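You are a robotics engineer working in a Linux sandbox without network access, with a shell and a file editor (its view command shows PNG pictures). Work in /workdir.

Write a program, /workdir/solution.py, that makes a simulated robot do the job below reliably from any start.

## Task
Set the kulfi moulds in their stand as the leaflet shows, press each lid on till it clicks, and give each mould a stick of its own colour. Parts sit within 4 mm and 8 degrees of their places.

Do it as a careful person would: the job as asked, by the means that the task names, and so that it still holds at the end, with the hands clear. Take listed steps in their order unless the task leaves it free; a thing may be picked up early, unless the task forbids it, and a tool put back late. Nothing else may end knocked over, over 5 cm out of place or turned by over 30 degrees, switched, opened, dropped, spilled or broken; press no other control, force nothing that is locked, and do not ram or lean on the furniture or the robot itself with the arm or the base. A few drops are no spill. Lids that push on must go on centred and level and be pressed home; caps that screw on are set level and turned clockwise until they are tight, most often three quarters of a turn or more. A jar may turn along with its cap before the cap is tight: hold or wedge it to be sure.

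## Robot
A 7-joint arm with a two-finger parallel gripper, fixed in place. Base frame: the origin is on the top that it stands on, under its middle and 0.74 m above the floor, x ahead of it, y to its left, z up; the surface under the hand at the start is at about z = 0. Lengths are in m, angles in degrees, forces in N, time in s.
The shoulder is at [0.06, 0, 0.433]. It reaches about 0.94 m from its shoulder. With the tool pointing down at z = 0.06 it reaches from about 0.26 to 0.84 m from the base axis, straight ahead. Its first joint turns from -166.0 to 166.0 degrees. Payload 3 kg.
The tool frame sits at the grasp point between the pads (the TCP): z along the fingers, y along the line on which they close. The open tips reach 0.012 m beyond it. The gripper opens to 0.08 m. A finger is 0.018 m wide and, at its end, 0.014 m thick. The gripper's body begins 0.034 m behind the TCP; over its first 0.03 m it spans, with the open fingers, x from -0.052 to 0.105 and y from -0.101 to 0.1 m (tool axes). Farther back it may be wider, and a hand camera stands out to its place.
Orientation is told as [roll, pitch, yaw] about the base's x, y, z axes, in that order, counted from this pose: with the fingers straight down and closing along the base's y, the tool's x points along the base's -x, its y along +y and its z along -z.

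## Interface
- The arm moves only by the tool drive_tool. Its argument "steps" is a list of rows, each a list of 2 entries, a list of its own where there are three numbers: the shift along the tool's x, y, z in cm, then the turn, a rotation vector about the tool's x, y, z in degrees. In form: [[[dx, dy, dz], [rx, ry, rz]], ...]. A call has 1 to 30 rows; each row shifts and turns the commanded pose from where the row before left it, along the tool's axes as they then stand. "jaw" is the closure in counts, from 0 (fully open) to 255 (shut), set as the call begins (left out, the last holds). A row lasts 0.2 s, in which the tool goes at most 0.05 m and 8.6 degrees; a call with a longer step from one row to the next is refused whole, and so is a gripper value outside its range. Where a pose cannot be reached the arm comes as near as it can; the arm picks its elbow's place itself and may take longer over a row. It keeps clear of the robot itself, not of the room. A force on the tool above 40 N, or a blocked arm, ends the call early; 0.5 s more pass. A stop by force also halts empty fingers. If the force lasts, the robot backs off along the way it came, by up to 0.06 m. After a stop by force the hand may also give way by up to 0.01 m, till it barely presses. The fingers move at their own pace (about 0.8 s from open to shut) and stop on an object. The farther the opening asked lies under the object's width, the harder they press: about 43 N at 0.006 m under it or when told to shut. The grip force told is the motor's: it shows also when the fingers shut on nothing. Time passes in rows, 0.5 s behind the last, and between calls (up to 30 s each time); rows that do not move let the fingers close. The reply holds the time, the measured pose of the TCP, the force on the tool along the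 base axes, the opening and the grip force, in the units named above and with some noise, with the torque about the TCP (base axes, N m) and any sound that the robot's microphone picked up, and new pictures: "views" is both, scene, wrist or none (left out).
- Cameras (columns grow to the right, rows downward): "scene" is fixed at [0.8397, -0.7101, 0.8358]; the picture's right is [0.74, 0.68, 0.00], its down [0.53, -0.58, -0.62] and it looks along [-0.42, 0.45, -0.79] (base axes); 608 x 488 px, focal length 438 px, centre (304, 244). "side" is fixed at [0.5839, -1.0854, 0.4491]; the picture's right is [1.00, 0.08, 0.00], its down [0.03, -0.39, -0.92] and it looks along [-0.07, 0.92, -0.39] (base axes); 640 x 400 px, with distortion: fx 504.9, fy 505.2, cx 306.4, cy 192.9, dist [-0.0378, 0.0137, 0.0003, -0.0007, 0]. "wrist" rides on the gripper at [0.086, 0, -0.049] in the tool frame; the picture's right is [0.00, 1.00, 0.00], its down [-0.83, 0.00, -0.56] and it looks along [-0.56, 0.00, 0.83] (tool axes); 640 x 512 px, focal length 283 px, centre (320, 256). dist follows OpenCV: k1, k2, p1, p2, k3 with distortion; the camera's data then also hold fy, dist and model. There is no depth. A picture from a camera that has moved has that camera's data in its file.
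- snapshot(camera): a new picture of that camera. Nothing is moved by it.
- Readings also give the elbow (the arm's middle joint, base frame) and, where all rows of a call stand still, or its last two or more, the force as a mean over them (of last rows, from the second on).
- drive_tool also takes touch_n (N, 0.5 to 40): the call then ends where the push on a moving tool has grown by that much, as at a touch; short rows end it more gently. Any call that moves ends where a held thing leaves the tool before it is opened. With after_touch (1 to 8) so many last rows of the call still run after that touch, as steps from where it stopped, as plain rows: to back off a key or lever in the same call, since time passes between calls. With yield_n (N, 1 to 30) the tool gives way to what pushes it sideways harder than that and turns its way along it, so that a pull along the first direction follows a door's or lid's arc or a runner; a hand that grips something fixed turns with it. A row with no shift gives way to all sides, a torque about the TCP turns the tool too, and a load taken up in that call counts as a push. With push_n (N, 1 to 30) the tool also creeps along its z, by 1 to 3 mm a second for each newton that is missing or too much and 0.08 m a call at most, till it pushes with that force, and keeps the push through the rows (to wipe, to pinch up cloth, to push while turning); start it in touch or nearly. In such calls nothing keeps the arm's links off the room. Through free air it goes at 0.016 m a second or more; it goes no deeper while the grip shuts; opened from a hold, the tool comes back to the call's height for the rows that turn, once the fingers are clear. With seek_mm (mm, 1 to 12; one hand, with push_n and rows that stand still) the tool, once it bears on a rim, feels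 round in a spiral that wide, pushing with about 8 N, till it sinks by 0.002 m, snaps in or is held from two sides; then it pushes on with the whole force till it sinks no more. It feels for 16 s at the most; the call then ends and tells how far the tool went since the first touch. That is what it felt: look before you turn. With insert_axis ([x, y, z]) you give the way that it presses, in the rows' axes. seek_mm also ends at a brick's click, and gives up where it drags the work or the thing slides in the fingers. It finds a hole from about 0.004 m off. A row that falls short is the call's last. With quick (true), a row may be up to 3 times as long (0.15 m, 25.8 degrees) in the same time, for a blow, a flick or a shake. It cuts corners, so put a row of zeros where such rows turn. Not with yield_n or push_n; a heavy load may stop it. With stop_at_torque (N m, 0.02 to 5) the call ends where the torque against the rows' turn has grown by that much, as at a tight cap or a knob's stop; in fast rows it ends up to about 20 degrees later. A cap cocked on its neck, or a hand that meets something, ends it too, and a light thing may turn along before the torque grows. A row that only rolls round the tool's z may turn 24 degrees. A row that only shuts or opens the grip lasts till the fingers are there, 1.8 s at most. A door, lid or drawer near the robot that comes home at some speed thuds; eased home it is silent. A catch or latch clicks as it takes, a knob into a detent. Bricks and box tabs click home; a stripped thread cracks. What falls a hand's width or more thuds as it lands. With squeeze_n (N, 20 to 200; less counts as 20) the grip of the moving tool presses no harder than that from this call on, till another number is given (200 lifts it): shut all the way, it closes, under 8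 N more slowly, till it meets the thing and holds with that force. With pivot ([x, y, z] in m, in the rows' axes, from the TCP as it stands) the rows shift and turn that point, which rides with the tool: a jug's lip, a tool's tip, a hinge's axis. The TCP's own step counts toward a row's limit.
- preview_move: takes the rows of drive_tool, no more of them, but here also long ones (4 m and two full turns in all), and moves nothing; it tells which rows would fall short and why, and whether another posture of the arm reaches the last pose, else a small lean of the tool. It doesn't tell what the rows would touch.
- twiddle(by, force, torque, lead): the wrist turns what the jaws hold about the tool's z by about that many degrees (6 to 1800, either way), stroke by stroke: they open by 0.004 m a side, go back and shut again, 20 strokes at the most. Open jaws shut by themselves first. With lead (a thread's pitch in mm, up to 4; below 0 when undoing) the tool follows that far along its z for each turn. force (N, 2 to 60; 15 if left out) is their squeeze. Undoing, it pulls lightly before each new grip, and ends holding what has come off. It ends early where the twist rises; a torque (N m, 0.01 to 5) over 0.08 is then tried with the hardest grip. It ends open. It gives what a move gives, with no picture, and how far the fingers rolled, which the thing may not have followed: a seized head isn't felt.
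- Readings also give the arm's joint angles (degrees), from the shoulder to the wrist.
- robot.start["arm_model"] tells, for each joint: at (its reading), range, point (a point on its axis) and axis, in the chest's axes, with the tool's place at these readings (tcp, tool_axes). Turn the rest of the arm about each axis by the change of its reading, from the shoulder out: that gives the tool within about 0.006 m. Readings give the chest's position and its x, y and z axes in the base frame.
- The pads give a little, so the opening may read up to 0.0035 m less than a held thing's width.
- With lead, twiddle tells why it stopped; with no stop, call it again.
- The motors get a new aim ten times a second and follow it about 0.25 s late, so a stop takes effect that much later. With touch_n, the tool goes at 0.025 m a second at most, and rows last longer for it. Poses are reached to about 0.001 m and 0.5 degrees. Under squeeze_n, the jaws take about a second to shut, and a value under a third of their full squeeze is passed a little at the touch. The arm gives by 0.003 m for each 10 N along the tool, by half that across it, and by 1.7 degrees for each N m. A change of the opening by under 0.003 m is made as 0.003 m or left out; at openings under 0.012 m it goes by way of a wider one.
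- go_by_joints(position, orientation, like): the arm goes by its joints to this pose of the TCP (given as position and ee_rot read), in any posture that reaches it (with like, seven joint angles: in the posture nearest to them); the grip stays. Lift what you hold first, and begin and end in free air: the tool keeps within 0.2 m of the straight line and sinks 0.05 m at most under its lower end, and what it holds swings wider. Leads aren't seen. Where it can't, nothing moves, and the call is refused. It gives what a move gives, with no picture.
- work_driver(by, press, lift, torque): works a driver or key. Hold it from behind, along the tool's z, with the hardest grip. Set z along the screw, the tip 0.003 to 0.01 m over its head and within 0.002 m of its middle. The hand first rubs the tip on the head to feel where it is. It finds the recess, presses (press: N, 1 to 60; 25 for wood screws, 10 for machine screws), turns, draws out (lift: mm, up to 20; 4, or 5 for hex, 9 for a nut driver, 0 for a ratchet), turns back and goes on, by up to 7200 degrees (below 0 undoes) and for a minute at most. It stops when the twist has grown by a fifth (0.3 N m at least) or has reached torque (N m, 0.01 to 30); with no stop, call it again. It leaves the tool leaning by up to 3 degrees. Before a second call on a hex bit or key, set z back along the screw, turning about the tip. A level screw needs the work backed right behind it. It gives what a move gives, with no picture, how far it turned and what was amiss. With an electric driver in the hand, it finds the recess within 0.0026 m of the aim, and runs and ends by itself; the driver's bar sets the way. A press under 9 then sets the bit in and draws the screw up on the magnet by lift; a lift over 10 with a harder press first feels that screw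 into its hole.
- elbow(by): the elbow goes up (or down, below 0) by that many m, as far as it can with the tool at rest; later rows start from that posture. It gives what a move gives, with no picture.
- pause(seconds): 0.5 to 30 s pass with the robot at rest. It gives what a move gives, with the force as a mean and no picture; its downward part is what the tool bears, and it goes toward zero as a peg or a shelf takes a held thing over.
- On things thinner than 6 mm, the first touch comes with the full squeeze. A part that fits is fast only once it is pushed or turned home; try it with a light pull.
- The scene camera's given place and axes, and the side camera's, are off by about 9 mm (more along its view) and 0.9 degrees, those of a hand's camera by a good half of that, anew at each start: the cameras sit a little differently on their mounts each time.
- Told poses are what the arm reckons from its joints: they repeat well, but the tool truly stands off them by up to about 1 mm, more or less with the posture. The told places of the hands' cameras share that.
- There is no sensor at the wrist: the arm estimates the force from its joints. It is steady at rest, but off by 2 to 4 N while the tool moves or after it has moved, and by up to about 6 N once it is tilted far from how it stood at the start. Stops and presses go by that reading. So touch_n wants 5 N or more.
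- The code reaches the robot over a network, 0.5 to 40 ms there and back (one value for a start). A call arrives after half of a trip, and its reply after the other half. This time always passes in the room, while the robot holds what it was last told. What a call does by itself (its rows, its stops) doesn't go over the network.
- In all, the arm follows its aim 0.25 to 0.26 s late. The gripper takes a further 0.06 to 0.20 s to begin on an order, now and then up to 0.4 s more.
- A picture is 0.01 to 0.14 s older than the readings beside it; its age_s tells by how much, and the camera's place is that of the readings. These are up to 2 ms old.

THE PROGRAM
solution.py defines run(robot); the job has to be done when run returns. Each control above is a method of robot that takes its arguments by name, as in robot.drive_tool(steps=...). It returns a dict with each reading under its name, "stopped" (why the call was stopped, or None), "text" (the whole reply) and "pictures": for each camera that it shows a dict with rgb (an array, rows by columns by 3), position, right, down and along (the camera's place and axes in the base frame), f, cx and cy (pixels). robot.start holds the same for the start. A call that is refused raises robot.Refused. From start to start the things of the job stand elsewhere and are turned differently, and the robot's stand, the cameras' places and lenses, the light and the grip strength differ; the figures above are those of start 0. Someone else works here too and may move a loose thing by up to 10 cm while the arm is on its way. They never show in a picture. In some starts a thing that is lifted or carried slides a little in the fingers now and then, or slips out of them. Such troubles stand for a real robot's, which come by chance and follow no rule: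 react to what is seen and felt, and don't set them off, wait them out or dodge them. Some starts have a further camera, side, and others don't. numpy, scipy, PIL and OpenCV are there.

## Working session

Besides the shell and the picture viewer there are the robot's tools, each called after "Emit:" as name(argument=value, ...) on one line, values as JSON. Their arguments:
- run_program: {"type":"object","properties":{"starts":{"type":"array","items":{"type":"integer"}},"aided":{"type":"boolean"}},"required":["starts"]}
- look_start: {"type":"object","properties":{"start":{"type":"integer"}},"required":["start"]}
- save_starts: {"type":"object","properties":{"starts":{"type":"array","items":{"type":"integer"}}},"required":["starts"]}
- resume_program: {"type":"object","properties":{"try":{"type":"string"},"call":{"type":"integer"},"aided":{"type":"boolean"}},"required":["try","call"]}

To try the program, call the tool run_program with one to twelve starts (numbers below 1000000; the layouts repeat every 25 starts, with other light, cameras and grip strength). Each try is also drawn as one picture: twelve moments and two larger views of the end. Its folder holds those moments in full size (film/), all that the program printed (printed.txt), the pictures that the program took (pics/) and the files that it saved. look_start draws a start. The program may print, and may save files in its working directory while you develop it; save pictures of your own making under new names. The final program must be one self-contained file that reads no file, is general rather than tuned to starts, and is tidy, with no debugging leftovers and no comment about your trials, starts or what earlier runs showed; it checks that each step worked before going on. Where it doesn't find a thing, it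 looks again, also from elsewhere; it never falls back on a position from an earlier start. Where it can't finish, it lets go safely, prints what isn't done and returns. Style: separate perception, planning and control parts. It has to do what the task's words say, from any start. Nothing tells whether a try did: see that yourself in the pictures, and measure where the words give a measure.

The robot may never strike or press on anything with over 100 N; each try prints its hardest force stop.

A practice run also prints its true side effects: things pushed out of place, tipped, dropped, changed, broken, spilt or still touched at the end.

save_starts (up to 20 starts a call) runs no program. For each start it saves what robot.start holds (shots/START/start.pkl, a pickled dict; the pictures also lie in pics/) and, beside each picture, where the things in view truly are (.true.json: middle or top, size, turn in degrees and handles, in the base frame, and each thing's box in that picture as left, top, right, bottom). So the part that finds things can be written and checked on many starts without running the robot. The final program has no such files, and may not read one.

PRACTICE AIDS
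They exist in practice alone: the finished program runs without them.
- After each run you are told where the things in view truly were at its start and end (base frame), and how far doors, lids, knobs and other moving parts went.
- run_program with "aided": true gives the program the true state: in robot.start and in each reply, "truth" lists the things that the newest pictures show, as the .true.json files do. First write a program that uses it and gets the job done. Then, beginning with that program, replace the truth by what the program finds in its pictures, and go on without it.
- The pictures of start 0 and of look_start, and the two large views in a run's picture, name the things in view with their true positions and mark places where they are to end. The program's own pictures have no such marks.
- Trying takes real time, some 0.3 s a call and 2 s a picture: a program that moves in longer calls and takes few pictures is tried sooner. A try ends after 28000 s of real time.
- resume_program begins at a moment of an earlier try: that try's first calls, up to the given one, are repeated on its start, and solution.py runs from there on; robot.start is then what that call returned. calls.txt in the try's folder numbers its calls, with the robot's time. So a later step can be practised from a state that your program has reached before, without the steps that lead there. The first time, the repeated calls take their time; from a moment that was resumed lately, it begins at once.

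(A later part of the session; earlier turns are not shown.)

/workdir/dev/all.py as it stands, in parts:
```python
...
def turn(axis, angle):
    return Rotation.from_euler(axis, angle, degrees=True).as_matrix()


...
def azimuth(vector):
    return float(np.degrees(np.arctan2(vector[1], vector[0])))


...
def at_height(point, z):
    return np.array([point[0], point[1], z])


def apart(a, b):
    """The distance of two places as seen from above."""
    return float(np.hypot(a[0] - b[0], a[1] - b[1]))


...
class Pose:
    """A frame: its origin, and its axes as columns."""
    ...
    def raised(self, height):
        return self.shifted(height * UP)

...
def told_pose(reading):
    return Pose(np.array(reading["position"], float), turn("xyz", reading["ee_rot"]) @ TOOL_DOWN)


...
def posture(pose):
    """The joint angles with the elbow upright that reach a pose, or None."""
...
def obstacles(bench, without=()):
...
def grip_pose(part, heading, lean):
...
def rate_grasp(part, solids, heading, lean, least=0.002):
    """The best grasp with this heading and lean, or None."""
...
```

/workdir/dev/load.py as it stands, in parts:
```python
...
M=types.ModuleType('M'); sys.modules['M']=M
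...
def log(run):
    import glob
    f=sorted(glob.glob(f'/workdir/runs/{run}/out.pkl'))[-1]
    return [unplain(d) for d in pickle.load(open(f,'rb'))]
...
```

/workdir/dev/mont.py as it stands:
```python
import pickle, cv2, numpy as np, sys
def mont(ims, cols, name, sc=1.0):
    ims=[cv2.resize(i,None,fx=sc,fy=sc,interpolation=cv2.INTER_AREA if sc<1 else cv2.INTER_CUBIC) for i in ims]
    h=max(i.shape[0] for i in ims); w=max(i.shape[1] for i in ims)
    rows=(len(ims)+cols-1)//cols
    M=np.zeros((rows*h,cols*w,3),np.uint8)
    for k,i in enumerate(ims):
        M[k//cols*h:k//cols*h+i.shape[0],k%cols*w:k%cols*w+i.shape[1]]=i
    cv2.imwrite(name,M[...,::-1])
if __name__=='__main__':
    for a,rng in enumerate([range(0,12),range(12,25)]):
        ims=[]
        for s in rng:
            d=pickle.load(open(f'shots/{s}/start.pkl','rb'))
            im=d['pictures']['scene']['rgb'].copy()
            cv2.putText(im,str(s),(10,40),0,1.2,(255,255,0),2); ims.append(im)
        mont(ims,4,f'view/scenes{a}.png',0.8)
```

```bash
cd /workdir && cat src/p2_plan.py src/p3_ctrl.py
```

```text
# ======================================================================================
# Planning: the arm's reach
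# ======================================================================================

SHOULDER = np.array([0.06, 0.0, 0.433])
UPPER_ARM, FOREARM, CRANK, WRIST_SIDE, WRIST_LENGTH = 0.316, 0.384, 0.0825, 0.088, 0.207
JOINT_LOW = np.array([-155.0, -95.0, -155.0, 36.0, -85.0, -29.0, -202.0])
JOINT_HIGH = np.array([155.0, 96.0, 155.0, 172.0, 85.0, 170.0, 112.0])
ROLLS = np.radians(np.arange(JOINT_LOW[6], JOINT_HIGH[6], 2.0))


def posture(pose):
    """The joint angles with the elbow upright that reach a pose, or None."""
    q7, branch = np.tile(ROLLS, 2), np.repeat([1.0, -1.0], len(ROLLS))
    along = pose.R[:, 2]
    side = np.outer(-np.cos(q7), pose.R[:, 0]) + np.outer(np.sin(q7), pose.R[:, 1])
    wrist = pose.p - WRIST_LENGTH * along - WRIST_SIDE * side - SHOULDER
    first, second = np.hypot(UPPER_ARM, CRANK), np.hypot(FOREARM, CRANK)
    with np.errstate(invalid="ignore"):
        q4 = (np.arccos((dot(wrist, wrist) - first ** 2 - second ** 2) / (2 * first * second))
              + np.arctan(CRANK / UPPER_ARM) + np.arctan(CRANK / FOREARM))
        cos, sin = np.cos(q4)[:, None], np.sin(q4)[:, None]
        ahead = UPPER_ARM * cos + CRANK * sin + FOREARM
        aside = CRANK * cos - UPPER_ARM * sin - CRANK
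        q6 = (np.arctan2(dot(side, wrist), wrist @ along)
              + branch * np.arccos(ahead[:, 0] / np.hypot(dot(side, wrist), wrist @ along)))
    forearm = np.outer(np.cos(q6), along) + np.sin(q6)[:, None] * side
    across = (wrist - ahead * forearm) / aside
    upper, crank = cos * forearm - sin * across, sin * forearm + cos * across
    elbow_axis, wrist_axis = np.cross(forearm, across), np.cross(side, along)
    q5 = np.arctan2(dot(np.cross(forearm, elbow_axis), wrist_axis), dot(elbow_axis, wrist_axis))
    sign = np.where(dot(upper[:, :2], crank[:, :2]) * upper[:, 2] < 0, -1.0, 1.0)
    q2 = sign * np.arccos(np.clip(upper[:, 2], -1, 1))
    q1 = np.arctan2(sign * upper[:, 1], sign * upper[:, 0])
    level = np.c_[np.cos(q2) * np.cos(q1), np.cos(q2) * np.sin(q1), -np.sin(q2)]
    q3 = np.arctan2(dot(np.cross(upper, level), crank), dot(level, crank))
    joints = np.degrees(np.c_[q1, q2, q3, q4, q5, q6, q7])
    usable = ((joints >= JOINT_LOW) & (joints <= JOINT_HIGH)).all(1) & (np.abs(elbow_axis[:, 2]) < 0.3)
    usable &= np.cross(wrist, elbow_axis)[:, 2] > 0
    if not usable.any():
        return None
    cost = np.abs(elbow_axis[:, 2]) + np.abs(q5) / 20 + np.abs(q3) / 20
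    return joints[np.where(usable, cost, np.inf).argmin()]


# ======================================================================================
# Planning: keeping clear
# ======================================================================================

@dataclass
class Solid:
    """A block about a frame's origin, or an upright cylinder."""
    frame: Pose
    half: np.ndarray
    cylinder: bool = False

    def distance(self, points):
        local = np.abs(self.frame.inward(points))
        if self.cylinder:
            excess = np.stack([np.hypot(local[..., 0], local[..., 1]), local[..., 2]], -1) - self.half[1:]
        else:
            excess = local - self.half
        return np.linalg.norm(np.maximum(excess, 0), axis=-1) + np.minimum(excess.max(-1), 0)


def block(frame, low, high):
    return Solid(Pose(frame.outward(np.add(low, high) / 2), frame.R), np.subtract(high, low) / 2)


def post(top, radius, height):
    return Solid(Pose(top - height / 2 * UP, np.eye(3)), np.array([radius, radius, height / 2]), True)


def obstacles(bench, without=()):
    base = on_bench((0.0, 0.0), 0.0)
    solids = [block(base, (-2, -2, -0.1), (2, 2, 0.0)),
              block(base, (-0.3, -0.22, 0.072), (0.151, 0.22, 0.10)),
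              post(at_height(SHOULDER, 0.5), 0.075, 0.5),
              block(bench.stand, (*-STAND_HALF, 0.0), (*STAND_HALF, STAND_TOP))]
    if bench.leaflet is not None:
        half = SHEET_WIDTH / 2 + 0.01
        solids.append(block(sheet_frame(bench.leaflet), (-half, 0, -0.03), (half, SHEET_HEIGHT + 0.01, 0.012)))
    for tray in bench.trays:
        solids += [block(tray, (-0.12, -0.1, 0.0), (0.12, 0.093, TRAY_FLOOR)),
                   block(tray, (-0.12, -0.1, 0.0), (0.12, -0.095, TRAY_RIM)),
                   block(tray, (-0.12, 0.088, 0.0), (0.12, 0.093, TRAY_RIM)),
                   block(tray, (-0.12, -0.1, 0.0), (-0.114, 0.093, TRAY_RIM)),
                   block(tray, (0.114, -0.1, 0.0), (0.12, 0.093, TRAY_RIM)),
                   block(tray, (-0.101, 0.049, 0.0), (0.101, 0.075, TRAY_BAR))]
        solids += [post(tray.outward([k * TRAY_PITCH, 0, TRAY_RIM]), 0.02, TRAY_RIM) for k in (-1, 0, 1)]
    for part in bench.parts():
        if part not in without:
            solids.append(post(part.top, RADIUS[part.kind], HEIGHT[part.kind]))
            if part.kind == "lid":
                solids.append(post(part.top + BOSS_HEIGHT * UP, BOSS_RADIUS, BOSS_HEIGHT))
    return solids


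def clearance(solids, poses, points, enough=0.012):
    """The least gap between the solids and the tool's points at these poses, up to enough."""
    middle = (points.min(0) + points.max(0)) / 2
    size = np.linalg.norm(points - middle, axis=1).max()
    gap = enough
    for pose in poses:
        placed, centre = pose.outward(points), pose.outward(middle)
        lowest = placed[:, 2].min()
        for solid in solids:
            summit = solid.frame.p[2] + np.abs(solid.frame.R[2]) @ solid.half
            if summit + gap > lowest and solid.distance(centre) < size + gap:
                gap = min(gap, solid.distance(placed[placed[:, 2] < summit + gap]).min())
    return gap


def between(start, end, spacing=0.02, turning=10.0):
    """Poses on the straight way from one pose to the next, the last included."""
    swing = Rotation.from_matrix(end.R @ start.R.T).as_rotvec()
    count = int(max(1, np.ceil(np.linalg.norm(end.p - start.p) / spacing),
                    np.ceil(np.degrees(np.linalg.norm(swing)) / turning)))
    return [Pose(start.p + share * (end.p - start.p), Rotation.from_rotvec(share * swing).as_matrix() @ start.R)
            for share in np.arange(1, count + 1) / count]


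# ======================================================================================
# Planning: grasps and ways
# ======================================================================================

OPENING = {"mould": 0.056, "lid": 0.061, "stick": 0.030}
LIFT = {"mould": 0.025, "lid": 0.025, "stick": 0.046}
CRUISE = {"mould": 0.205, "lid": 0.160, "stick": 0.250}
TIP_GAP = 0.0015


@dataclass
class Grasp:
    """A way to take a part: down from entry by hover to grip, and back the same way."""
    heading: float
    lean: float
    entry: Pose
    hover: Pose
    grip: Pose
    merit: float = 0.0


def grip_pose(part, heading, lean):
    axes = tool_axes(heading, lean)
    if part.kind != "lid":
        depth = 0.005 if part.kind == "mould" else 0.015
        return Pose(part.top - depth * UP - axes @ [0.0, 0.0, 0.0035], axes)
    # A lid is low: the fingers stay above the tray's rim, their lowest corner near its middle.
    corner = np.array([FINGER_HALF_WIDTH * np.sign(lean), 0.0, FINGER_TIP])
    middle = corner * [0.7 * min(1.0, abs(lean) / 20.0), 1.0, 1.0]
    low = part.top[2] - LID_HEIGHT + TRAY_RIM - TRAY_FLOOR + TIP_GAP
    return Pose(at_height(part.top - axes @ middle, low - (axes @ corner)[2]), axes)


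def rate_grasp(part, solids, heading, lean, least=0.002):
    """The best grasp with this heading and lean, or None."""
    grip = grip_pose(part, heading, lean)
    hover = grip.raised(LIFT[part.kind])
    if posture(grip) is None or posture(hover) is None:
        return None
    fingers = finger_points(OPENING[part.kind])
    gap = min(clearance(solids, [grip, hover], HAND_BODY),
              clearance([s for s in solids if s.frame.p[2] + s.half[2] > TRAY_RIM + 1e-4], [grip], fingers) + 0.004)
    if gap < least:
        return None
    held = grip.inward(part.top + part_points(part.kind))
    everything = np.concatenate([HAND_BODY, fingers, held])
    outward = azimuth(part.top - SHOULDER)
    for out, swerve in ((0, 0), (0.04, 0), (0.08, 0), (0.08, 40), (0.08, -40), (0.13, 0), (0.13, 40), (0.13, -40)):
        entry = Pose(at_height(grip.p, CRUISE[part.kind]) + turn("z", outward + swerve)[:, 0] * out, grip.R)
        way = between(hover, entry)
        if all(posture(pose) is not None for pose in way[::-2]):
            way_gap = clearance(solids, way, everything)
            if way_gap > min(gap, 0.007) - 0.001:
                return Grasp(heading, lean, entry, hover, grip, min(gap, way_gap) - 0.01 * out)
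    return None


def plan_grasps(bench, part):
    """Grasps of a loose part, the best first: roomy, upright and with the wrist far from its stops."""
    solids = obstacles(bench, [part])
    outward = azimuth(part.top - SHOULDER)
    found = []
    for tilt in range(0, 50, 4):
        if found and max(grasp.merit for grasp in found) > 0.012 - 0.0003 * tilt - 0.002:
            break
        for lean in {tilt, -tilt}:
            for offset in range(-120, 220, 10):
                grasp = rate_grasp(part, solids, outward + offset, lean)
                if grasp:
                    grasp.merit -= 0.0003 * tilt + 0.00001 * abs(offset - 20)
                    found.append(grasp)
    return sorted(found, key=lambda grasp: -grasp.merit)


def carry_way(start, start_heading, end, end_heading):
    """A straight way that turns about the vertical from one heading to the other, however far that is."""
    count = int(np.ceil(max(1e-3, abs(end_heading - start_heading)) / 60))
    swing = end_heading - start_heading
    rest = Rotation.from_matrix(turn("z", -swing) @ end.R @ start.R.T).as_rotvec()
    return [Pose(start.p + share * (end.p - start.p),
                 turn("z", share * swing) @ Rotation.from_rotvec(share * rest).as_matrix() @ start.R)
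            for share in np.arange(1, count + 1) / count]


def plan_placings(bench, hold, top, start, start_heading, without=()):
    """Headings with which a held part can be carried from start and set with its top here, the best first."""
    kind = hold.part.kind
    solids = obstacles(bench, [hold.part, *without])
    hand = np.concatenate([HAND_BODY, finger_points(OPENING[kind])])
    laden = np.concatenate([hand, hold.frame.outward(part_points(kind))])
    outward = azimuth(top - SHOULDER)
    rated = []
    for offset in range(-120, 220, 10):
        heading = outward + offset
        seat = hold.tool_pose(top, heading)
        over = Pose(at_height(seat.p, CRUISE[kind]), seat.R)
        gap = clearance(solids, [seat, seat.raised(0.02), over], hand)
        if gap < 0.002:
            continue
        stops = [start] + carry_way(start, start_heading, over, heading)
        way = [pose for a, b in zip(stops, stops[1:]) for pose in between(a, b, 0.05, 30.0)]
        joints = [posture(pose) for pose in way + [seat]]
        if all(q is not None for q in joints) and clearance(solids, way, laden) > 0.005:
            rated.append((gap - 0.00002 * abs(heading - start_heading) - 0.00004 * abs(joints[-1][4]), heading))
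    return [heading for _, heading in sorted(rated, reverse=True)]


def seat_of(bench, socket, kind):
    """Where the top of a part is when it is home in this place."""
    if kind == "mould":
        return bench.stand.outward(at_height(socket.local, STAND_FLOOR + MOULD_HEIGHT))
    if kind == "lid":
        return socket.parts["mould"].top + LID_ROOF * UP
    return socket.parts["lid"].top + (BOSS_HEIGHT + HANDLE_LENGTH) * UP


def next_sockets(bench):
    """The kind of part that is due and the places that wait for it, in the leaflet's order."""
    for kind in HEIGHT:
        for row in (0, 1):
            waiting = [socket for socket in bench.sockets if socket.row == row and kind not in socket.parts]
            if waiting:
                return kind, waiting
    return None, []


def suits(part, socket):
    return part.kind == "lid" or part.colour == socket.colour


def plan_moves(bench, part, socket):
    """Grasps of a part from which it can be set in a place."""
    top = seat_of(bench, socket, part.kind)
    for grasp in plan_grasps(bench, part)[:12]:
        hold = Hold(part, grasp.lean, grasp.grip.inward(part.top))
        if plan_placings(bench, hold, top, grasp.entry, grasp.heading, socket.parts.values()):
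            yield grasp


# ======================================================================================
# Planning: where to look from
# ======================================================================================

OVERVIEWS = [Pose(turn("z", bearing) @ [0.40, 0.0, 0.52], tool_axes(bearing, -18.0))
             for bearing in (0, 35, -35, 80, -80, 125, -125)]
GAZE = turn("y", -20) @ UP


def plan_view(bench, target, distance, wish):
    """A pose, headed as near the wish as may be, from which the camera sees a target."""
    solids, outward = obstacles(bench), azimuth(target - SHOULDER)
    points = np.concatenate([HAND_BODY, finger_points(0.08)])
    choices = [(outward + offset, lean) for offset in range(-110, 210, 10) for lean in (0, -15, 15, -30, 30)]
    for heading, lean in sorted(choices, key=lambda choice: abs(wrap(choice[0] - wish)) + 3 * abs(choice[1])):
        axes = tool_axes(heading, lean)
        pose = Pose(target - axes @ (CAMERA_PLACE + distance * GAZE), axes)
        if posture(pose) is not None and clearance(solids, [pose, pose.raised(0.05)], points, 0.03) > 0.025:
            return pose
    return None


def plan_thumb(bench, socket):
    """The pose in which the shut fingers' tips rest on the boss of a place's lid, or None."""
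    lid = socket.parts["lid"]
    solids, outward = obstacles(bench, socket.parts.values()), azimuth(lid.top - SHOULDER)
    for offset in (40, 0, 80, -40, 120):
        pose = Pose(lid.top + (BOSS_HEIGHT + FINGER_TIP) * UP, tool_axes(outward + offset))
        if posture(pose) is not None and clearance(solids, [pose], HAND_BODY) > 0.008:
            return pose
    return None


# ======================================================================================
# Control
# ======================================================================================

FULL_OPENING = 0.08
TRANSIT = 0.32
STILL = [[0.0, 0.0, 0.0], [0.0, 0.0, 0.0]]


def jaw_counts(opening):
    return int(round(255 * (1 - np.clip(opening / FULL_OPENING, 0, 1))))


def angle_between(a, b):
    return float(np.degrees(Rotation.from_matrix(a.R.T @ b.R).magnitude()))


class Arm:
    """Moves the tool to poses in the base frame, and keeps track of the commanded pose."""

    def __init__(self, robot):
        self.robot = robot
        self.reading = robot.start
        self.aim = self.pose
        self.clicks = 0

    @property
    def pose(self):
        return told_pose(self.reading)

    @property
    def width(self):
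        return self.reading["width"]

    @property
    def heading(self):
        """The tool's heading, counted on past a half turn as the wrist is wound."""
        joints = self.reading["joint angles"]
        wound = joints[0] + joints[2] - joints[6]
        return wound + wrap(azimuth(self.aim.R[:, 1]) - 90 - wound)

    def rows(self, way, step, turning):
        rows, at = [], self.aim
        for goal in way:
            for pose in between(at, goal, step, turning):
                swing = Rotation.from_matrix(at.R.T @ pose.R).as_rotvec(degrees=True)
                rows.append(([(100 * at.inward(pose.p)).tolist(), swing.tolist()], pose))
                at = pose
        return rows

    def note(self, reading, aim):
        """Take in a reply; tell whether the tool came to its aim."""
        self.reading = reading
        self.clicks += any(line.startswith("heard") and ("snap" in line or "click" in line)
                           for line in reading["text"].splitlines())
        arrived = (not reading["stopped"] and np.linalg.norm(self.pose.p - aim.p) < 0.004
                   and angle_between(self.pose, aim) < 2.0)
        self.aim = aim if arrived else self.pose
        return arrived

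    def drive(self, way, step=0.035, turning=8.0, **options):
        """Go through these poses; tell whether the last one was reached."""
        rows = self.rows(way, step, turning)
        for first in range(0, len(rows), 30):
            batch = rows[first:first + 30]
            if not self.note(self.robot.drive_tool(steps=[row for row, _ in batch], **options), batch[-1][1]):
                return False
        return True

    def move(self, way, **options):
        """Go through these poses, making up once for an aim that had drifted."""
        if not self.drive(way, **options):
            near = not self.reading["stopped"] and np.linalg.norm(self.pose.p - way[-1].p) < 0.03
            if not (near and self.drive(way[-1:], **options)):
                raise Trouble(f"a move fell short: {self.reading['stopped'] or 'out of reach'}")

    def descend(self, pose, touch):
        """Go straight down to a pose or till a touch; tell how far above the pose the tool stopped."""
        if not self.drive([pose], step=0.005, touch_n=touch):
            self.aim = Pose(at_height(pose.p, self.pose.p[2]), pose.R)
        return self.pose.p[2] - pose.p[2]

    def can_drive(self, way):
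        reply = self.robot.preview_move(steps=[row for row, _ in self.rows(way, 1.0, 90.0)])
        return "would fall short" not in reply

    def rise(self, height):
        """Go straight up, as near to this height as the arm gets."""
        if self.aim.p[2] < height - 0.005:
            self.drive([Pose(at_height(self.aim.p, height), self.aim.R)])
            if self.reading["stopped"]:
                raise Trouble(f"the hand could not rise: {self.reading['stopped']}")

    def fly_to(self, pose):
        """With an empty hand: up, over by the joints into the posture with the elbow upright, and down."""
        self.rise(TRANSIT)
        stops = [pose.raised(height) for height in np.linspace(max(0.0, TRANSIT - pose.p[2]), 0.0, 6)]
        high = next((stop for stop in stops if posture(stop) is not None), None)
        if high is None:
            raise Trouble("a pose is out of reach")
        angles = Rotation.from_matrix(high.R @ TOOL_DOWN).as_euler("xyz", degrees=True)
        reply = self.robot.go_by_joints(position=high.p.tolist(), orientation=angles.tolist(),
                                        like=posture(high).tolist())
        if not self.note(reply, high):
            raise Trouble(f"a swing fell short: {reply['stopped']}")
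        if high.p[2] > pose.p[2]:
            self.move([pose])

    def set_jaws(self, opening, **options):
        self.note(self.robot.drive_tool(steps=[STILL], jaw=jaw_counts(opening), **options), self.aim)

    def press(self, force, rows, **options):
        """Push straight down with this force."""
        reply = self.robot.drive_tool(steps=[STILL] * rows, push_n=force,
                                      insert_axis=(self.aim.R.T @ -UP).tolist(), **options)
        self.note(reply, told_pose(reply))

    def picture(self):
        """A reading with a picture of the wrist camera, taken at rest."""
        self.note(self.robot.drive_tool(steps=[STILL], views="wrist"), self.aim)
        return self.reading
```

```bash
cd /workdir && cat src/p4_job.py
```

```text
# ======================================================================================
# The job
# ======================================================================================

SQUEEZE, GUARD, TOUCH, LID_PRESS, STICK_PRESS = 30, 8, 6, 28, 15
GRIP_WIDTH = {"mould": (0.036, 0.045), "lid": (0.043, 0.052), "stick": (0.007, 0.015)}
ABOVE = {"mould": 0.052, "lid": 0.036, "stick": 0.072}
TRIES_IN_A_ROW, TRIES_IN_ALL = 6, 30


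class Job:
    def __init__(self, robot):
        self.arm = Arm(robot)
        self.bench = Bench(sockets=[Socket(row, column) for row in (0, 1) for column in range(3)])
        self.mount_error = upright(np.zeros(3))
        self.hold = None
        self.goal = None

    # ---- looking round ----

    def look(self):
        return View(self.arm.picture(), self.mount_error)

    def past_hold(self, view):
        """The view less what the held part hides."""
        return view.less([view.tool.then(self.hold.frame).outward(part_points(self.hold.part.kind))])

    def look_at(self, target, distance, wish):
        pose = plan_view(self.bench, target, distance, wish)
        if pose is None:
            return None
        self.arm.fly_to(pose)
        return self.look()

    def search_stand(self, **options):
        for pose in OVERVIEWS:
            self.arm.fly_to(pose)
            stand = find_stand(self.look(), self.bench.sockets, **options)
            if stand is not None:
                return stand
        raise Trouble("the stand was not found")

    def calibrate_camera(self):
        """Look at the stand from all sides to learn how the camera sits on the hand; return those views."""
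        stand = self.search_stand()
        outward = azimuth(stand.p - SHOULDER)
        offsets = sorted(np.clip((stand.yaw + 90 * k - outward + 135) % 360 - 135, -110, 200) for k in range(4))
        readings = []
        for offset in offsets:
            lengthwise = abs(wrap(2 * (outward + offset - stand.yaw))) < 90
            pose = Pose(at_height(stand.p, 0.22 if lengthwise else 0.30), tool_axes(outward + offset))
            if posture(pose) is not None:
                self.arm.fly_to(pose)
                readings.append(self.arm.picture())
        views = [View(reading, self.mount_error) for reading in readings]
        self.bench.stand, self.mount_error = calibrate(views, self.bench.sockets, stand)
        return [View(reading, self.mount_error) for reading in readings]

    def study_leaflet(self, views):
        """Find the leaflet, which tells the stand's back from its front, and read its plan."""
        bench = self.bench
        for side in (bench.stand, on_bench(bench.stand.p, bench.stand.yaw + 180)):
            view = max(views, key=lambda view: view.camera.R[:, 2] @ side.R[:, 1])
            bench.leaflet = find_leaflet(view, bench.sockets, side)
            if bench.leaflet is not None:
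                bench.stand = side
                break
        else:
            raise Trouble("the leaflet was not found")
        plan = sheet_frame(bench.leaflet).outward(PLAN_MIDDLE + [0.0, 0.0, 0.02])
        for distance, heading in ((0.19, 90), (0.22, 115), (0.22, 65)):
            view = self.look_at(plan, distance, bench.leaflet.yaw + heading)
            colours = view and read_leaflet(view, bench.sockets, bench.leaflet)
            if colours:
                for socket, colour in zip(bench.sockets, colours):
                    socket.colour = colour
                return
        raise Trouble("the leaflet could not be read")

    def lacking(self):
        """Whether fewer loose parts are known than the job still needs."""
        parts = self.bench.loose + ([self.hold.part] if self.hold else [])
        for kind in HEIGHT:
            for socket in self.bench.sockets:
                like = [part for part in parts if part.kind == kind and suits(part, socket)]
                waiting = [other for other in self.bench.sockets
                           if kind not in other.parts and (kind == "lid" or other.colour == socket.colour)]
                if len(like) < len(waiting):
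                    return True
        return False

    def survey_parts(self):
        """Look to both sides of the stand, and farther round it while parts are missing."""
        bench = self.bench
        sides = [(-0.25, 0.0, 90), (0.25, 0.0, 90)]
        farther = [(0.0, 0.05, 90), (-0.25, 0.0, 0), (0.25, 0.0, 180), (-0.15, -0.15, 90), (0.15, -0.15, 90),
                   (-0.40, 0.0, 180), (0.40, 0.0, 0), (-0.2, 0.1, 45), (0.2, 0.1, 135)]
        for count, (x, y, heading) in enumerate(sides + farther):
            if count >= len(sides) and not self.lacking():
                break
            view = self.look_at(bench.stand.outward([x, y, 0.04]), 0.34, bench.stand.yaw + heading)
            if view is not None:
                take_stock(bench, view)
                trays = find_trays(bench)
                bench.trays = trays + [old for old in bench.trays if all(apart(old.p, new.p) > 0.2 for new in trays)]

    def survey(self):
        self.arm.rise(0.40)
        self.arm.set_jaws(FULL_OPENING)
        self.study_leaflet(self.calibrate_camera())
        self.survey_parts()

    def find_stand_while_holding(self):
        """Look for the stand from above it, keeping the held part upright."""
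        start = self.arm.aim
        for back in (0.03, 0.10, -0.05):
            place = at_height(self.bench.stand.p, TRANSIT) - back * turn("z", self.arm.heading)[:, 0]
            self.arm.rise(TRANSIT)
            self.arm.move([Pose(place, start.R)])
            stand = find_stand(self.past_hold(self.look()), self.bench.sockets, yaws_near(self.bench.stand))
            if stand is not None:
                return self.bench.move_stand(stand)
        raise Trouble("the stand was not found")

    def inspect_stand(self):
        """Find the stand anew, and make the record of what is in it agree with two views."""
        bench, views = self.bench, []
        for heading in (90, 180, 0):
            view = self.look_at(at_height(bench.stand.p, 0.08), 0.25, bench.stand.yaw + heading)
            stand = view and find_stand(view, bench.sockets, yaws_near(bench.stand))
            if stand:
                bench.move_stand(stand)
                views.append(view)
                if not any(self.doubts(socket, views) for socket in bench.sockets):
                    return
        if not views:
            bench.move_stand(self.search_stand(yaws=yaws_near(bench.stand)))
            raise Trouble("the stand had been moved")
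        for socket in bench.sockets:
            for part in self.doubts(socket, views):
                if part in socket.parts.values():
                    del socket.parts[part.kind]
                    socket.clicked &= "lid" in socket.parts
                else:
                    socket.parts[part.kind] = part
                    bench.loose = [other for other in bench.loose if apart(other.top, part.top) > 0.01]

    def doubts(self, socket, views):
        """The next part if all views show it in this place already, else its last part if none shows that."""
        due = [kind for kind in HEIGHT if kind not in socket.parts]
        if due:
            part = Part(due[0], "white" if due[0] == "lid" else socket.colour, seat_of(self.bench, socket, due[0]))
            if all(locate([view], self.bench, part, 0.001, NEW) is not None for view in views):
                return [part]
        last = list(socket.parts.values())[-1:]
        return [part for part in last if all(locate([view], self.bench, part) is None for view in views)]

    # ---- taking a part ----

    def choose_move(self):
        """The next part, its place and a grasp for it; the hand is then at that grasp's entry."""
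        kind, waiting = next_sockets(self.bench)
        parts = [part for part in self.bench.loose if part.kind == kind]
        for part in sorted(parts, key=lambda part: abs(apart(part.top, SHOULDER) - 0.52)):
            for socket in (socket for socket in waiting if suits(part, socket)):
                for grasp in plan_moves(self.bench, part, socket):
                    self.arm.fly_to(grasp.entry)
                    if self.arm.can_drive([grasp.hover, grasp.grip, grasp.hover, grasp.entry]):
                        return part, socket, grasp
        raise Trouble(f"no {kind} for the {waiting[0]} was found in reach")

    def follow(self, part, grasp, views):
        """The grasp for the part as the views now show it."""
        bench = self.bench
        take_stock(bench, views[-1])
        top = locate(views, bench, part, 0.002 if len(views) > 1 else 0.0002) if part in bench.loose else None
        if top is None:
            bench.loose = [other for other in bench.loose if other is not part]
            raise Trouble(f"the {part} is no longer where it was")
        part.top = top
        grasp = rate_grasp(part, obstacles(bench, [part]), grasp.heading, grasp.lean, -0.001)
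        if grasp is None:
            raise Trouble(f"the way to the {part} is no longer free")
        return grasp

    def pick(self, part, grasp):
        arm = self.arm
        arm.set_jaws(OPENING[part.kind])
        views = [self.look()]
        grasp = self.follow(part, grasp, views)
        entry = grasp.entry
        try:
            arm.move([entry, grasp.hover], touch_n=GUARD)
            views.append(self.look())
            grasp = self.follow(part, grasp, views)
            arm.move([grasp.hover], touch_n=GUARD)
            short = arm.descend(grasp.grip, GUARD)
            if arm.reading["stopped"]:
                if short > 0.002:
                    raise Trouble(f"the fingers met something at the {part}")
                arm.move([arm.aim.raised(0.001)])
            arm.set_jaws(0.0, squeeze_n=SQUEEZE)
            if not self.grips(part):
                arm.set_jaws(OPENING[part.kind])
                raise Trouble(f"the fingers missed the {part}")
            self.bench.loose.remove(part)
            self.hold = Hold(part, grasp.lean, arm.pose.inward(part.top) * [1, 0, 1])
        finally:
            if arm.aim.p[2] < grasp.hover.p[2]:
                arm.move([Pose(at_height(arm.aim.p, grasp.hover.p[2]), arm.aim.R)], step=0.012)
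            arm.move([entry])

    def grips(self, part):
        low, high = GRIP_WIDTH[part.kind]
        return low < self.arm.width < high

    # ---- setting a part in its place ----

    def carry_over(self, top, below=()):
        """Bring the held part over where its top is to be; return the heading with which it is to go down."""
        arm, cruise = self.arm, CRUISE[self.hold.part.kind]
        arm.rise(cruise)
        for heading in plan_placings(self.bench, self.hold, top, arm.aim, arm.heading, below):
            seat = self.hold.tool_pose(top, heading)
            way = carry_way(arm.aim, arm.heading, Pose(at_height(seat.p, cruise), seat.R), heading)
            if arm.can_drive(way + [seat]):
                arm.move(way)
                return heading
        raise Trouble(f"no way was found for the {self.hold.part}")

    def take_aim(self, socket, heading, views):
        """The tool's pose for the held part to be home, by a new look at the part and at its place."""
        bench, kind, view = self.bench, self.hold.part.kind, self.look()
        hold = find_held(view, self.hold) if self.grips(self.hold.part) else None
        if hold is None:
            raise Trouble(f"the {self.hold.part} is not seen in the fingers")
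        self.hold = hold
        views.append(self.past_hold(view))
        if kind == "mould":
            stand = confirm_stand(views[-1], bench)
            if stand is None:
                raise Trouble("the stand is no longer where it was")
            bench.move_stand(stand)
        else:
            below = socket.parts["mould" if kind == "lid" else "lid"]
            top = locate(views, bench, below)
            if top is None:
                raise Trouble(f"the {below} in the {socket} is not seen")
            below.top = top
        return hold.tool_pose(seat_of(bench, socket, kind), heading)

    def lower(self, seat):
        """Go down till the touch; tell how far above the seat that is."""
        return self.arm.descend(seat.raised(-0.004), TOUCH) - 0.004

    def press(self, seat, force, rows, **options):
        self.arm.press(force, rows, **options)
        return self.arm.pose.p[2] - seat.p[2]

    def seat_mould(self, seat):
        if self.lower(seat) > 0.003 and self.press(seat, 10, 4, seek_mm=4) > 0.003:
            raise Trouble("a mould did not go down in its place")

    def seat_lid(self, seat):
        """Set the lid on and press it; tell whether it clicked."""
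        clicks = self.arm.clicks
        if self.lower(seat) > 0.0055 and self.press(seat, 10, 4, seek_mm=4) > 0.0055:
            raise Trouble("a lid did not go over its mould's rim")
        if self.arm.clicks == clicks:
            self.press(seat, LID_PRESS, 8)
        return self.arm.clicks > clicks

    def seat_stick(self, seat):
        short = self.lower(seat)
        if short > 0.05:
            short = self.press(seat, 10, 4, seek_mm=4)
        if 0.002 < short <= 0.05:
            short = self.press(seat, STICK_PRESS, 16)
        if short > 0.003:
            raise Trouble("a stick did not go home")

    def place(self, socket):
        arm, part, views = self.arm, self.hold.part, []
        heading = self.carry_over(seat_of(self.bench, socket, part.kind), socket.parts.values())
        seat = self.take_aim(socket, heading, views)
        arm.move([Pose(at_height(seat.p, arm.aim.p[2]), seat.R), seat.raised(ABOVE[part.kind])], touch_n=GUARD)
        seat = self.take_aim(socket, heading, views)
        arm.move([seat.raised(ABOVE[part.kind])])
        if part.kind == "mould":
            self.seat_mould(seat)
        elif part.kind == "lid":
            socket.clicked = self.seat_lid(seat)
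        else:
            self.seat_stick(seat)
        if not self.grips(part):
            raise Trouble(f"the {part} left the fingers")
        part.top = seat_of(self.bench, socket, part.kind)
        socket.parts[part.kind] = part
        self.let_go()
        top = locate([self.look()], self.bench, part)
        if top is None:
            raise Trouble(f"the {part} is not seen in the {socket}")
        part.top = top

    def let_go(self):
        self.arm.set_jaws(OPENING[self.hold.part.kind])
        self.hold = None
        self.arm.move([self.arm.aim.raised(0.05)], step=0.017)

    def put_back(self):
        """Set the held part down where it was taken."""
        part = self.hold.part
        self.lower(self.hold.tool_pose(part.top, self.carry_over(part.top)))
        self.let_go()
        self.bench.loose.append(part)

    def press_home(self, socket):
        """Press a lid that lies on its mould with the shut fingers, till it clicks."""
        arm, lid, clicks = self.arm, socket.parts["lid"], self.arm.clicks
        pose = plan_thumb(self.bench, socket)
        if pose is None:
            raise Trouble(f"the lid in the {socket} is out of reach")
        arm.fly_to(pose.raised(0.06))
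        top = locate([self.look()], self.bench, lid, 0.002)
        if top is None:
            raise Trouble(f"the lid in the {socket} is not seen")
        pose = pose.shifted(at_height(top - lid.top, 0.0))
        arm.set_jaws(0.0)
        arm.move([pose.raised(0.06)])
        self.lower(pose)
        self.press(pose, LID_PRESS + 2, 10)
        arm.move([pose.raised(0.06)], step=0.015)
        arm.set_jaws(OPENING["lid"])
        socket.clicked = arm.clicks > clicks
        if not socket.clicked:
            raise Trouble(f"the lid in the {socket} did not click")

    # ---- the whole ----

    def undone(self):
        missing = [f"no {kind} in the {socket}" for kind in HEIGHT for socket in self.bench.sockets
                   if kind not in socket.parts]
        return missing + [f"the lid in the {socket} has not clicked" for socket in self.unpressed()]

    def unpressed(self):
        return [socket for socket in self.bench.sockets if "lid" in socket.parts and not socket.clicked]

    def reorient(self):
        """After a step that went wrong: see anew how things stand."""
        if self.hold is not None and not self.grips(self.hold.part):
            self.hold = None
        if self.hold is not None:
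            return self.find_stand_while_holding()
        self.arm.rise(TRANSIT)
        self.arm.set_jaws(FULL_OPENING)
        self.inspect_stand()
        if self.lacking():
            self.survey_parts()

    def step(self):
        """Do the next thing that is due."""
        if self.hold is None and self.unpressed():
            return self.press_home(self.unpressed()[0])
        if self.hold is None:
            part, self.goal, grasp = self.choose_move()
            self.pick(part, grasp)
        self.place(self.goal)

    def work(self):
        in_a_row, in_all, unsure = 0, 0, False
        while in_a_row < TRIES_IN_A_ROW and in_all < TRIES_IN_ALL:
            try:
                if unsure or not self.undone():
                    self.reorient()
                if not self.undone():
                    return
                self.step()
                in_a_row, unsure = 0, False
            except (Trouble, self.arm.robot.Refused) as trouble:
                print(f"Looking again: {trouble}")
                in_a_row, in_all, unsure = in_a_row + 1, in_all + 1, True

    def finish(self):
        """End with an empty hand, clear of everything."""
        if self.hold is not None and self.grips(self.hold.part):
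            self.put_back()
        self.arm.rise(TRANSIT)


def run(robot):
    job = Job(robot)
    for stage in ((job.survey, job.work), (job.finish,)):
        try:
            for action in stage:
                action()
        except (Trouble, robot.Refused) as trouble:
            print(f"Stopped: {trouble}")
    print("Not done: " + "; ".join(job.undone()) if job.undone() else "Done.")
```

```bash
cd /workdir && cat dev/build.sh dev/rec.py dev/load.py dev/tr.py dev/sh.py dev/plantest.py dev/simbench.py && ls runs | head -50 && ls runs/011_start0
```

```text
#!/bin/bash
cd /workdir; cat src/p*.py > solution.py
if [ "$1" != final ]; then cat dev/rec.py >> solution.py; fi
python -m pyflakes solution.py 2>/dev/null; python -c "import ast;ast.parse(open('/workdir/solution.py').read())"


# ---------------- dev only ----------------
import pickle, time, traceback
_run = run
LOG = []
class Proxy:
    def __init__(s, r): s._r = r; s.start = r.start; s.Refused = r.Refused; s.n = 0
    def __getattr__(s, name):
        f = getattr(s._r, name)
        def call(**k):
            s.n += 1
            r = f(**k); d = dict(r); d['call'] = name; d['n'] = s.n; d['args'] = k
            d['where'] = [fr.name for fr in traceback.extract_stack()[:-1] if fr.name not in ('run', 'call', 'traced')][-5:]
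            if d.get('pictures'): d['pictures'] = {c: dict(p, rgb=cv2.imencode('.png', p['rgb'])[1]) for c, p in d['pictures'].items()}
            if JOB: d['state'] = copy.deepcopy((JOB[0].bench, JOB[0].hold, JOB[0].mount_error))
            LOG.append(d)
            return r
        return call
JOB = []
_init = Job.__init__
def init(s, robot): _init(s, robot); JOB.append(s)
Job.__init__ = init
def plain(o):
    import dataclasses
    if dataclasses.is_dataclass(o): return {'_': type(o).__name__, **{k: plain(v) for k, v in vars(o).items()}}
    if isinstance(o, dict): return {k: plain(v) for k, v in o.items()}
    if isinstance(o, (list, tuple)): return [plain(v) for v in o]
    return o
def run(robot):
    t = time.process_time()
    try: _run(Proxy(robot))
    except Exception: print(traceback.format_exc()[-700:])
    finally:
        LOG.append({'call': 'end', 'state': (JOB[0].bench, JOB[0].hold, JOB[0].mount_error)})
        pickle.dump(plain(LOG), open('out.pkl', 'wb')); print('cpu %.0f' % (time.process_time() - t))
import sys,types,pickle,time,numpy as np,cv2
sys.path.insert(0,'/workdir/dev')
from mont import mont
M=types.ModuleType('M'); sys.modules['M']=M
import os
exec(compile(''.join(open('/workdir/src/'+f).read() for f in sorted(os.listdir('/workdir/src')) if f.endswith('.py')),'/workdir/dev/all.py','exec'),M.__dict__)
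open('/workdir/dev/all.py','w').write(''.join(open('/workdir/src/'+f).read() for f in sorted(os.listdir('/workdir/src')) if f.endswith('.py')))
np.set_printoptions(precision=4,suppress=True,linewidth=170)
NOERR=M.Pose(np.zeros(3),np.eye(3))
def sockets(): return [M.Socket(r,c,None) for r in (0,1) for c in range(3)]
def draw(v,curves,sc=1.,mask=True,text=None):
    im=v.image.copy()
    if mask: im=im*(0.6+0.4*v.free[...,None])
    im=cv2.resize(np.clip(im,0,255).astype(np.uint8),None,fx=sc,fy=sc,interpolation=cv2.INTER_CUBIC)
    for c in curves:
        for s in v.project(c):
            if abs(s).max()<3000:
                p=np.round(((s+.5)*sc-.5)*16).astype(int); m=p.mean(0).astype(int)
                cv2.circle(im,tuple(map(int,m)),14,(255,0,0),-1,cv2.LINE_AA,4)
    im=np.ascontiguousarray(im[::-1,::-1])
    if text: cv2.putText(im,text,(5,22),0,.7,(255,255,0),2)
    return im
def unplain(o):
    if isinstance(o,dict):
        d={k:unplain(v) for k,v in o.items() if k!='_'}
        return getattr(M,o['_'])(**d) if '_' in o else d
    if isinstance(o,list): return [unplain(v) for v in o]
    return o
def log(run):
    import glob
    f=sorted(glob.glob(f'/workdir/runs/{run}/out.pkl'))[-1]
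    return [unplain(d) for d in pickle.load(open(f,'rb'))]
def view(d,err=None):
    r=dict(d); r['pictures']={c:dict(p,rgb=cv2.imdecode(p['rgb'],1)) for c,p in d['pictures'].items()}
    return M.View(r,err or d['state'][2])
from load import *
SK=('time_s','position','ee_rot','force','ft_torque','width','grasp_force','joint angles','elbow','chest position','chest axes','joints allow a turn about the tool\'s z of')
def line(d):
    a={k:v for k,v in d['args'].items() if k not in('steps','insert_axis','position','orientation','like')}
    extra=[l[:150] for l in d['text'].split('\n') if l.split(':')[0] not in SK and 'picture' not in l and 'wrist' not in l] if d['call']!='preview_move' else d.get('would fall short','')
    h=d.get('state',[0,None])[1]
    return f"{d['n']} {'/'.join(w for w in d['where'] if w not in('work','step','drive','move','picture','<genexpr>'))} {len(d['args'].get('steps',[]))} {a or ''} {d.get('position','')} {d.get('ee_rot','')} F{d.get('force','')} w{d.get('width','')} {extra or ''}"+(f" H{np.round(h.top*1000,1)}/{h.lean:.1f}" if h else '')
if __name__=='__main__':
    L=log(sys.argv[1]); a,b=int(sys.argv[2]),int(sys.argv[3])
    for d in L[:-1]:
        if a<=d['n']<=b: print(line(d))
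from load import *
def overlay(d,b=None):
    v=view(d); bb,h,_=d['state']; bb=b or bb
    C=[M.outline_at(p.kind,M.upright(p.top),v) for p in bb.parts() if np.linalg.norm(p.top-v.camera.p)<.5]
    if h: C.append(M.outline_at(h.part.kind,v.tool.then(h.frame),v,True))
    return draw(v,C,1,mask=False,text=str(d['n'])+' '+d['where'][-3][:9])
if __name__=='__main__':
    L=log(sys.argv[1]); a,b=int(sys.argv[2]),int(sys.argv[3])
    ims=[overlay(d) for d in L[:-1] if a<=d['n']<=b and d.get('pictures')][:int(sys.argv[4]) if len(sys.argv)>4 else 6]
    mont(ims,3 if len(ims)<=6 else 4,'/workdir/view/a.png',.85 if len(ims)<=6 else .7)
from load import *
from simbench import make_bench
for s in map(int,sys.argv[1:]):
    b=make_bench(M,s); t=time.time(); line=f'{s:2d}'
    b.leaflet=M.on_bench(b.stand.outward([0,.22,0]),b.stand.yaw)
    while True:
        kind,waiting=M.next_sockets(b)
        if not waiting: break
        parts=sorted([p for p in b.loose if p.kind==kind],key=lambda p:abs(M.apart(p.top,M.SHOULDER)-.52))
        c=next(((p,so,g) for p in parts for so in waiting if M.suits(p,so) for g in M.plan_moves(b,p,so)),None)
        if c is None: line+=f' NONE {kind} {[np.round(p.top,3) for p in parts]}'; break
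        p,so,g=c
        if g.lean or g.merit<.004: line+=f' {kind[0]}{M.apart(p.top,M.SHOULDER):.2f}:{g.heading-M.azimuth(p.top-M.SHOULDER):.0f}/{g.lean}/{(g.merit+.0003*abs(g.lean))*1000:.0f}'
        b.loose.remove(p); p.top=M.seat_of(b,so,kind); so.parts[kind]=p
    print(line,'%.0fs'%(time.time()-t),flush=True)
import sys; sys.path.insert(0,'/workdir/dev')
from truth import full
def make_bench(M,s):
    np=M.np; F=full(s); b=M.Bench()
    for k in('mould','lid','stick'):
        for c,p,y in F[k]: b.loose.append(M.Part(k,c,np.r_[p,.008+M.HEIGHT[k]]))
    b.stand=M.on_bench(*F['stand'])
    for g in (F['mould'][:3],F['mould'][3:]):
        c=np.mean([e[1] for e in g],0); d=max((a[1]-e[1] for a in g for e in g),key=lambda d:d@M.turn('z',g[0][2])[:2,0])
        b.trays.append(M.on_bench(c,M.azimuth(d)))
    pat=[['yellow','green','pink'],['pink','green','yellow']]
    b.sockets=[M.Socket(r,c,pat[r][c]) for r in(0,1) for c in range(3)]
    return b
002_start1
004_start0
004_start1
005_start0
006_start17
007_start0
008_start3
009_start14
009_start17
009_start2
009_start7
009_start8
010_start0
010_start3
011_start0
011_start3
calls.txt
film
film.png
out.pkl
pics
printed.txt
solution.py
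```

View /workdir/start0/pics/000_scene.png

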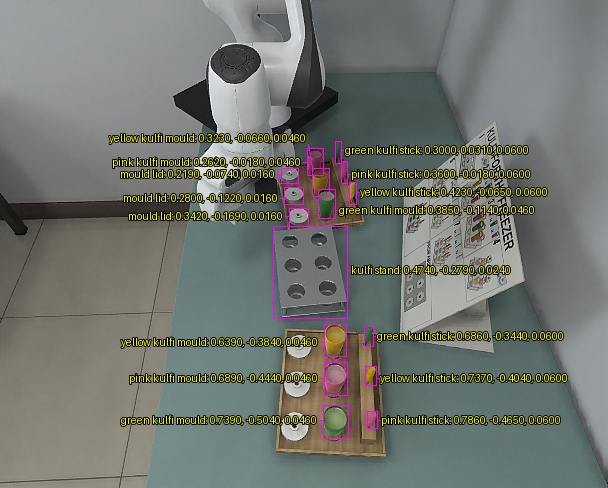

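```bash
cd /workdir/dev && cat ../runs/011_start0/printed.txt; cat > t4.py <<'E'
from load import *
L=log('011_start0')
for i,d in enumerate(L[:-2]):
    if 'pick' in d.get('where',[]) and 'reorient' in L[i+1].get('where',[])+L[i+2].get('where',[]) and d.get('pictures'):
        b=L[i+1]['state'][0]; b0=d['state'][0]
        tool=M.told_pose(d)
        part=min([p for p in b.loose if p.kind=='stick'],key=lambda p:M.apart(p.top,tool.p))
        print(d['n'],part,part.top,tool.p,d['ee_rot'])
        heading=M.azimuth(tool.R[:,1])-90; lean=np.degrees(np.arcsin(tool.R[:,2]@M.turn('z',heading)[:,0]))
        print(heading,lean,M.apart(part.top,M.SHOULDER))
        for bb in (b0,b):
            p=min([p for p in bb.loose if p.kind=='stick'],key=lambda p:M.apart(p.top,tool.p))
            g=M.grip_pose(p,heading,round(lean)); 
            print(p.top,M.posture(g),M.posture(g.raised(.046)),M.posture(M.Pose(M.at_height(g.p,.25),g.R)),M.rate_grasp(p,M.obstacles(bb,[p]),heading,round(lean),-.001) is None)
E
python t4.py
```

```text
Looking again: the way to the green stick is no longer free
Looking again: the way to the green stick is no longer free
Done.
cpu 87
430 green stick [0.2992 0.0311 0.1132] [0.3017 0.0302 0.1473] [0.1, 4.0, 27.1]
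27.093024345577035 -4.000006072579768 0.24125348921417744
[0.3013 0.0299 0.1127] [  0.8552  20.5075  18.9368 171.7832  44.5023 -10.1535 -52.    ] [-81.2769  15.8287  66.4291 171.7415 -74.6596  17.8281  32.    ] None False
[0.2992 0.0311 0.1132] [  0.0434  20.6628  20.654  171.677   47.3712 -10.4414 -54.    ] None None True
444 green stick [0.2985 0.031  0.1139] [0.3005 0.0295 0.1481] [0.3, 4.1, 17.5]
17.478550571685773 -4.100056010887185 0.240476496752441
[0.3004 0.0302 0.1132] [ -1.1785  20.4004  20.6814 171.713   45.7418  -9.7921 -44.    ] [ 99.3891  18.3732 -67.8098 171.8351  74.7525  18.6549 -60.    ] None False
[0.2985 0.031  0.1139] [ -1.5471  20.2755  21.3979 171.9981  46.0984  -9.9683 -44.    ] None None True
```

```bash
cd /workdir/dev && cat ../runs/011_start3/printed.txt; python tr.py 011_start3 112 124 | cut -c1-260
```

```text
Looking again: the yellow mould in the front right place is not seen
Looking again: the yellow mould in the front right place is not seen
Looking again: the yellow mould in the front right place is not seen
Looking again: the yellow mould in the front right place is not seen
Looking again: the yellow mould in the front right place is not seen
Looking again: the yellow mould in the front right place is not seen
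Stopped: no way was found for the white lid
Not done: no lid in the front right place; no stick in the back left place; no stick in the back middle place; no stick in the back right place; no stick in the front left place; no stick in the front middle place; no stick in the front right place
cpu 70
112 pick 3  [0.2702, 0.1913, 0.1057] [0.0, 0.2, 82.4] F[-0.6, -0.6, -0.6] w0.0412  H[-0.2  0.  -2.1]/0.0
113 pick 4  [0.3, 0.2182, 0.2048] [0.1, 0.3, 82.4] F[-0.8, -0.8, 1.2] w0.0412  H[-0.2  0.  -2.1]/0.0
114 place/carry_over/can_drive 2    F w  H[-0.2  0.  -2.1]/0.0
115 place/carry_over 9  [0.594, 0.1557, 0.2044] [0.1, -0.2, 86.2] F[-0.6, 0.0, -0.3] w0.0412  H[-0.2  0.  -2.1]/0.0
116 place/take_aim/look 1 {'views': 'wrist'} [0.5938, 0.1554, 0.2046] [0.1, -0.2, 86.1] F[-0.6, -0.6, -0.9] w0.0412 ['mean force: [-0.57, -0.64, -0.88]'] H[-0.2  0.  -2.1]/0.0
117 place 4 {'touch_n': 8} [0.5928, 0.155, 0.1314] [0.1, -0.2, 86.1] F[-0.8, -0.9, 0.3] w0.0412  H[-0.8 -0.  -2.6]/0.0
118 place/take_aim/look 1 {'views': 'wrist'} [0.5928, 0.155, 0.1316] [0.1, -0.2, 86.1] F[-0.8, -0.9, 0.2] w0.0412 ['mean force: [-0.79, -0.91, 0.26]'] H[-0.8 -0.  -2.6]/0.0
119 place 1  [0.5927, 0.155, 0.1316] [0.1, -0.2, 86.1] F[-0.9, -0.9, 0.2] w0.0412  H[-0.7  0.1 -2.6]/0.1
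120 place/seat_mould/lower/descend 12 {'touch_n': 6} [0.5927, 0.1555, 0.0805] [0.1, -0.2, 86.1] F[0.6, -1.1, -0.5] w0.0412 ['stops so far: 1, the hardest at 40 N', 'stopped in row 12: the force on the tool passed its limit at 40 N (the readings are from after 
121 place/let_go/set_jaws 1 {'jaw': 77} [0.5927, 0.1554, 0.0804] [0.1, -0.2, 86.1] F[0.3, -1.0, 0.1] w0.0562 ['mean force: [0.33, -1.04, 0.12]', 'stops so far: 1, the hardest at 40 N'] H[-0.7  0.1 -2.6]/0.1
122 place/let_go 3  [0.5926, 0.1558, 0.1303] [0.1, -0.2, 86.1] F[0.0, -2.2, 0.3] w0.0562 ['stops so far: 1, the hardest at 40 N']
123 place/look 1 {'views': 'wrist'} [0.5929, 0.1559, 0.1303] [0.1, -0.2, 86.1] F[0.0, -2.3, 0.3] w0.0562 ['mean force: [0.01, -2.26, 0.27]', 'stops so far: 1, the hardest at 40 N']
124 choose_move/fly_to/rise 6  [0.5924, 0.1552, 0.3207] [0.1, -0.2, 86.1] F[-0.8, -0.4, 0.9] w0.0562 ['stops so far: 1, the hardest at 40 N']
```

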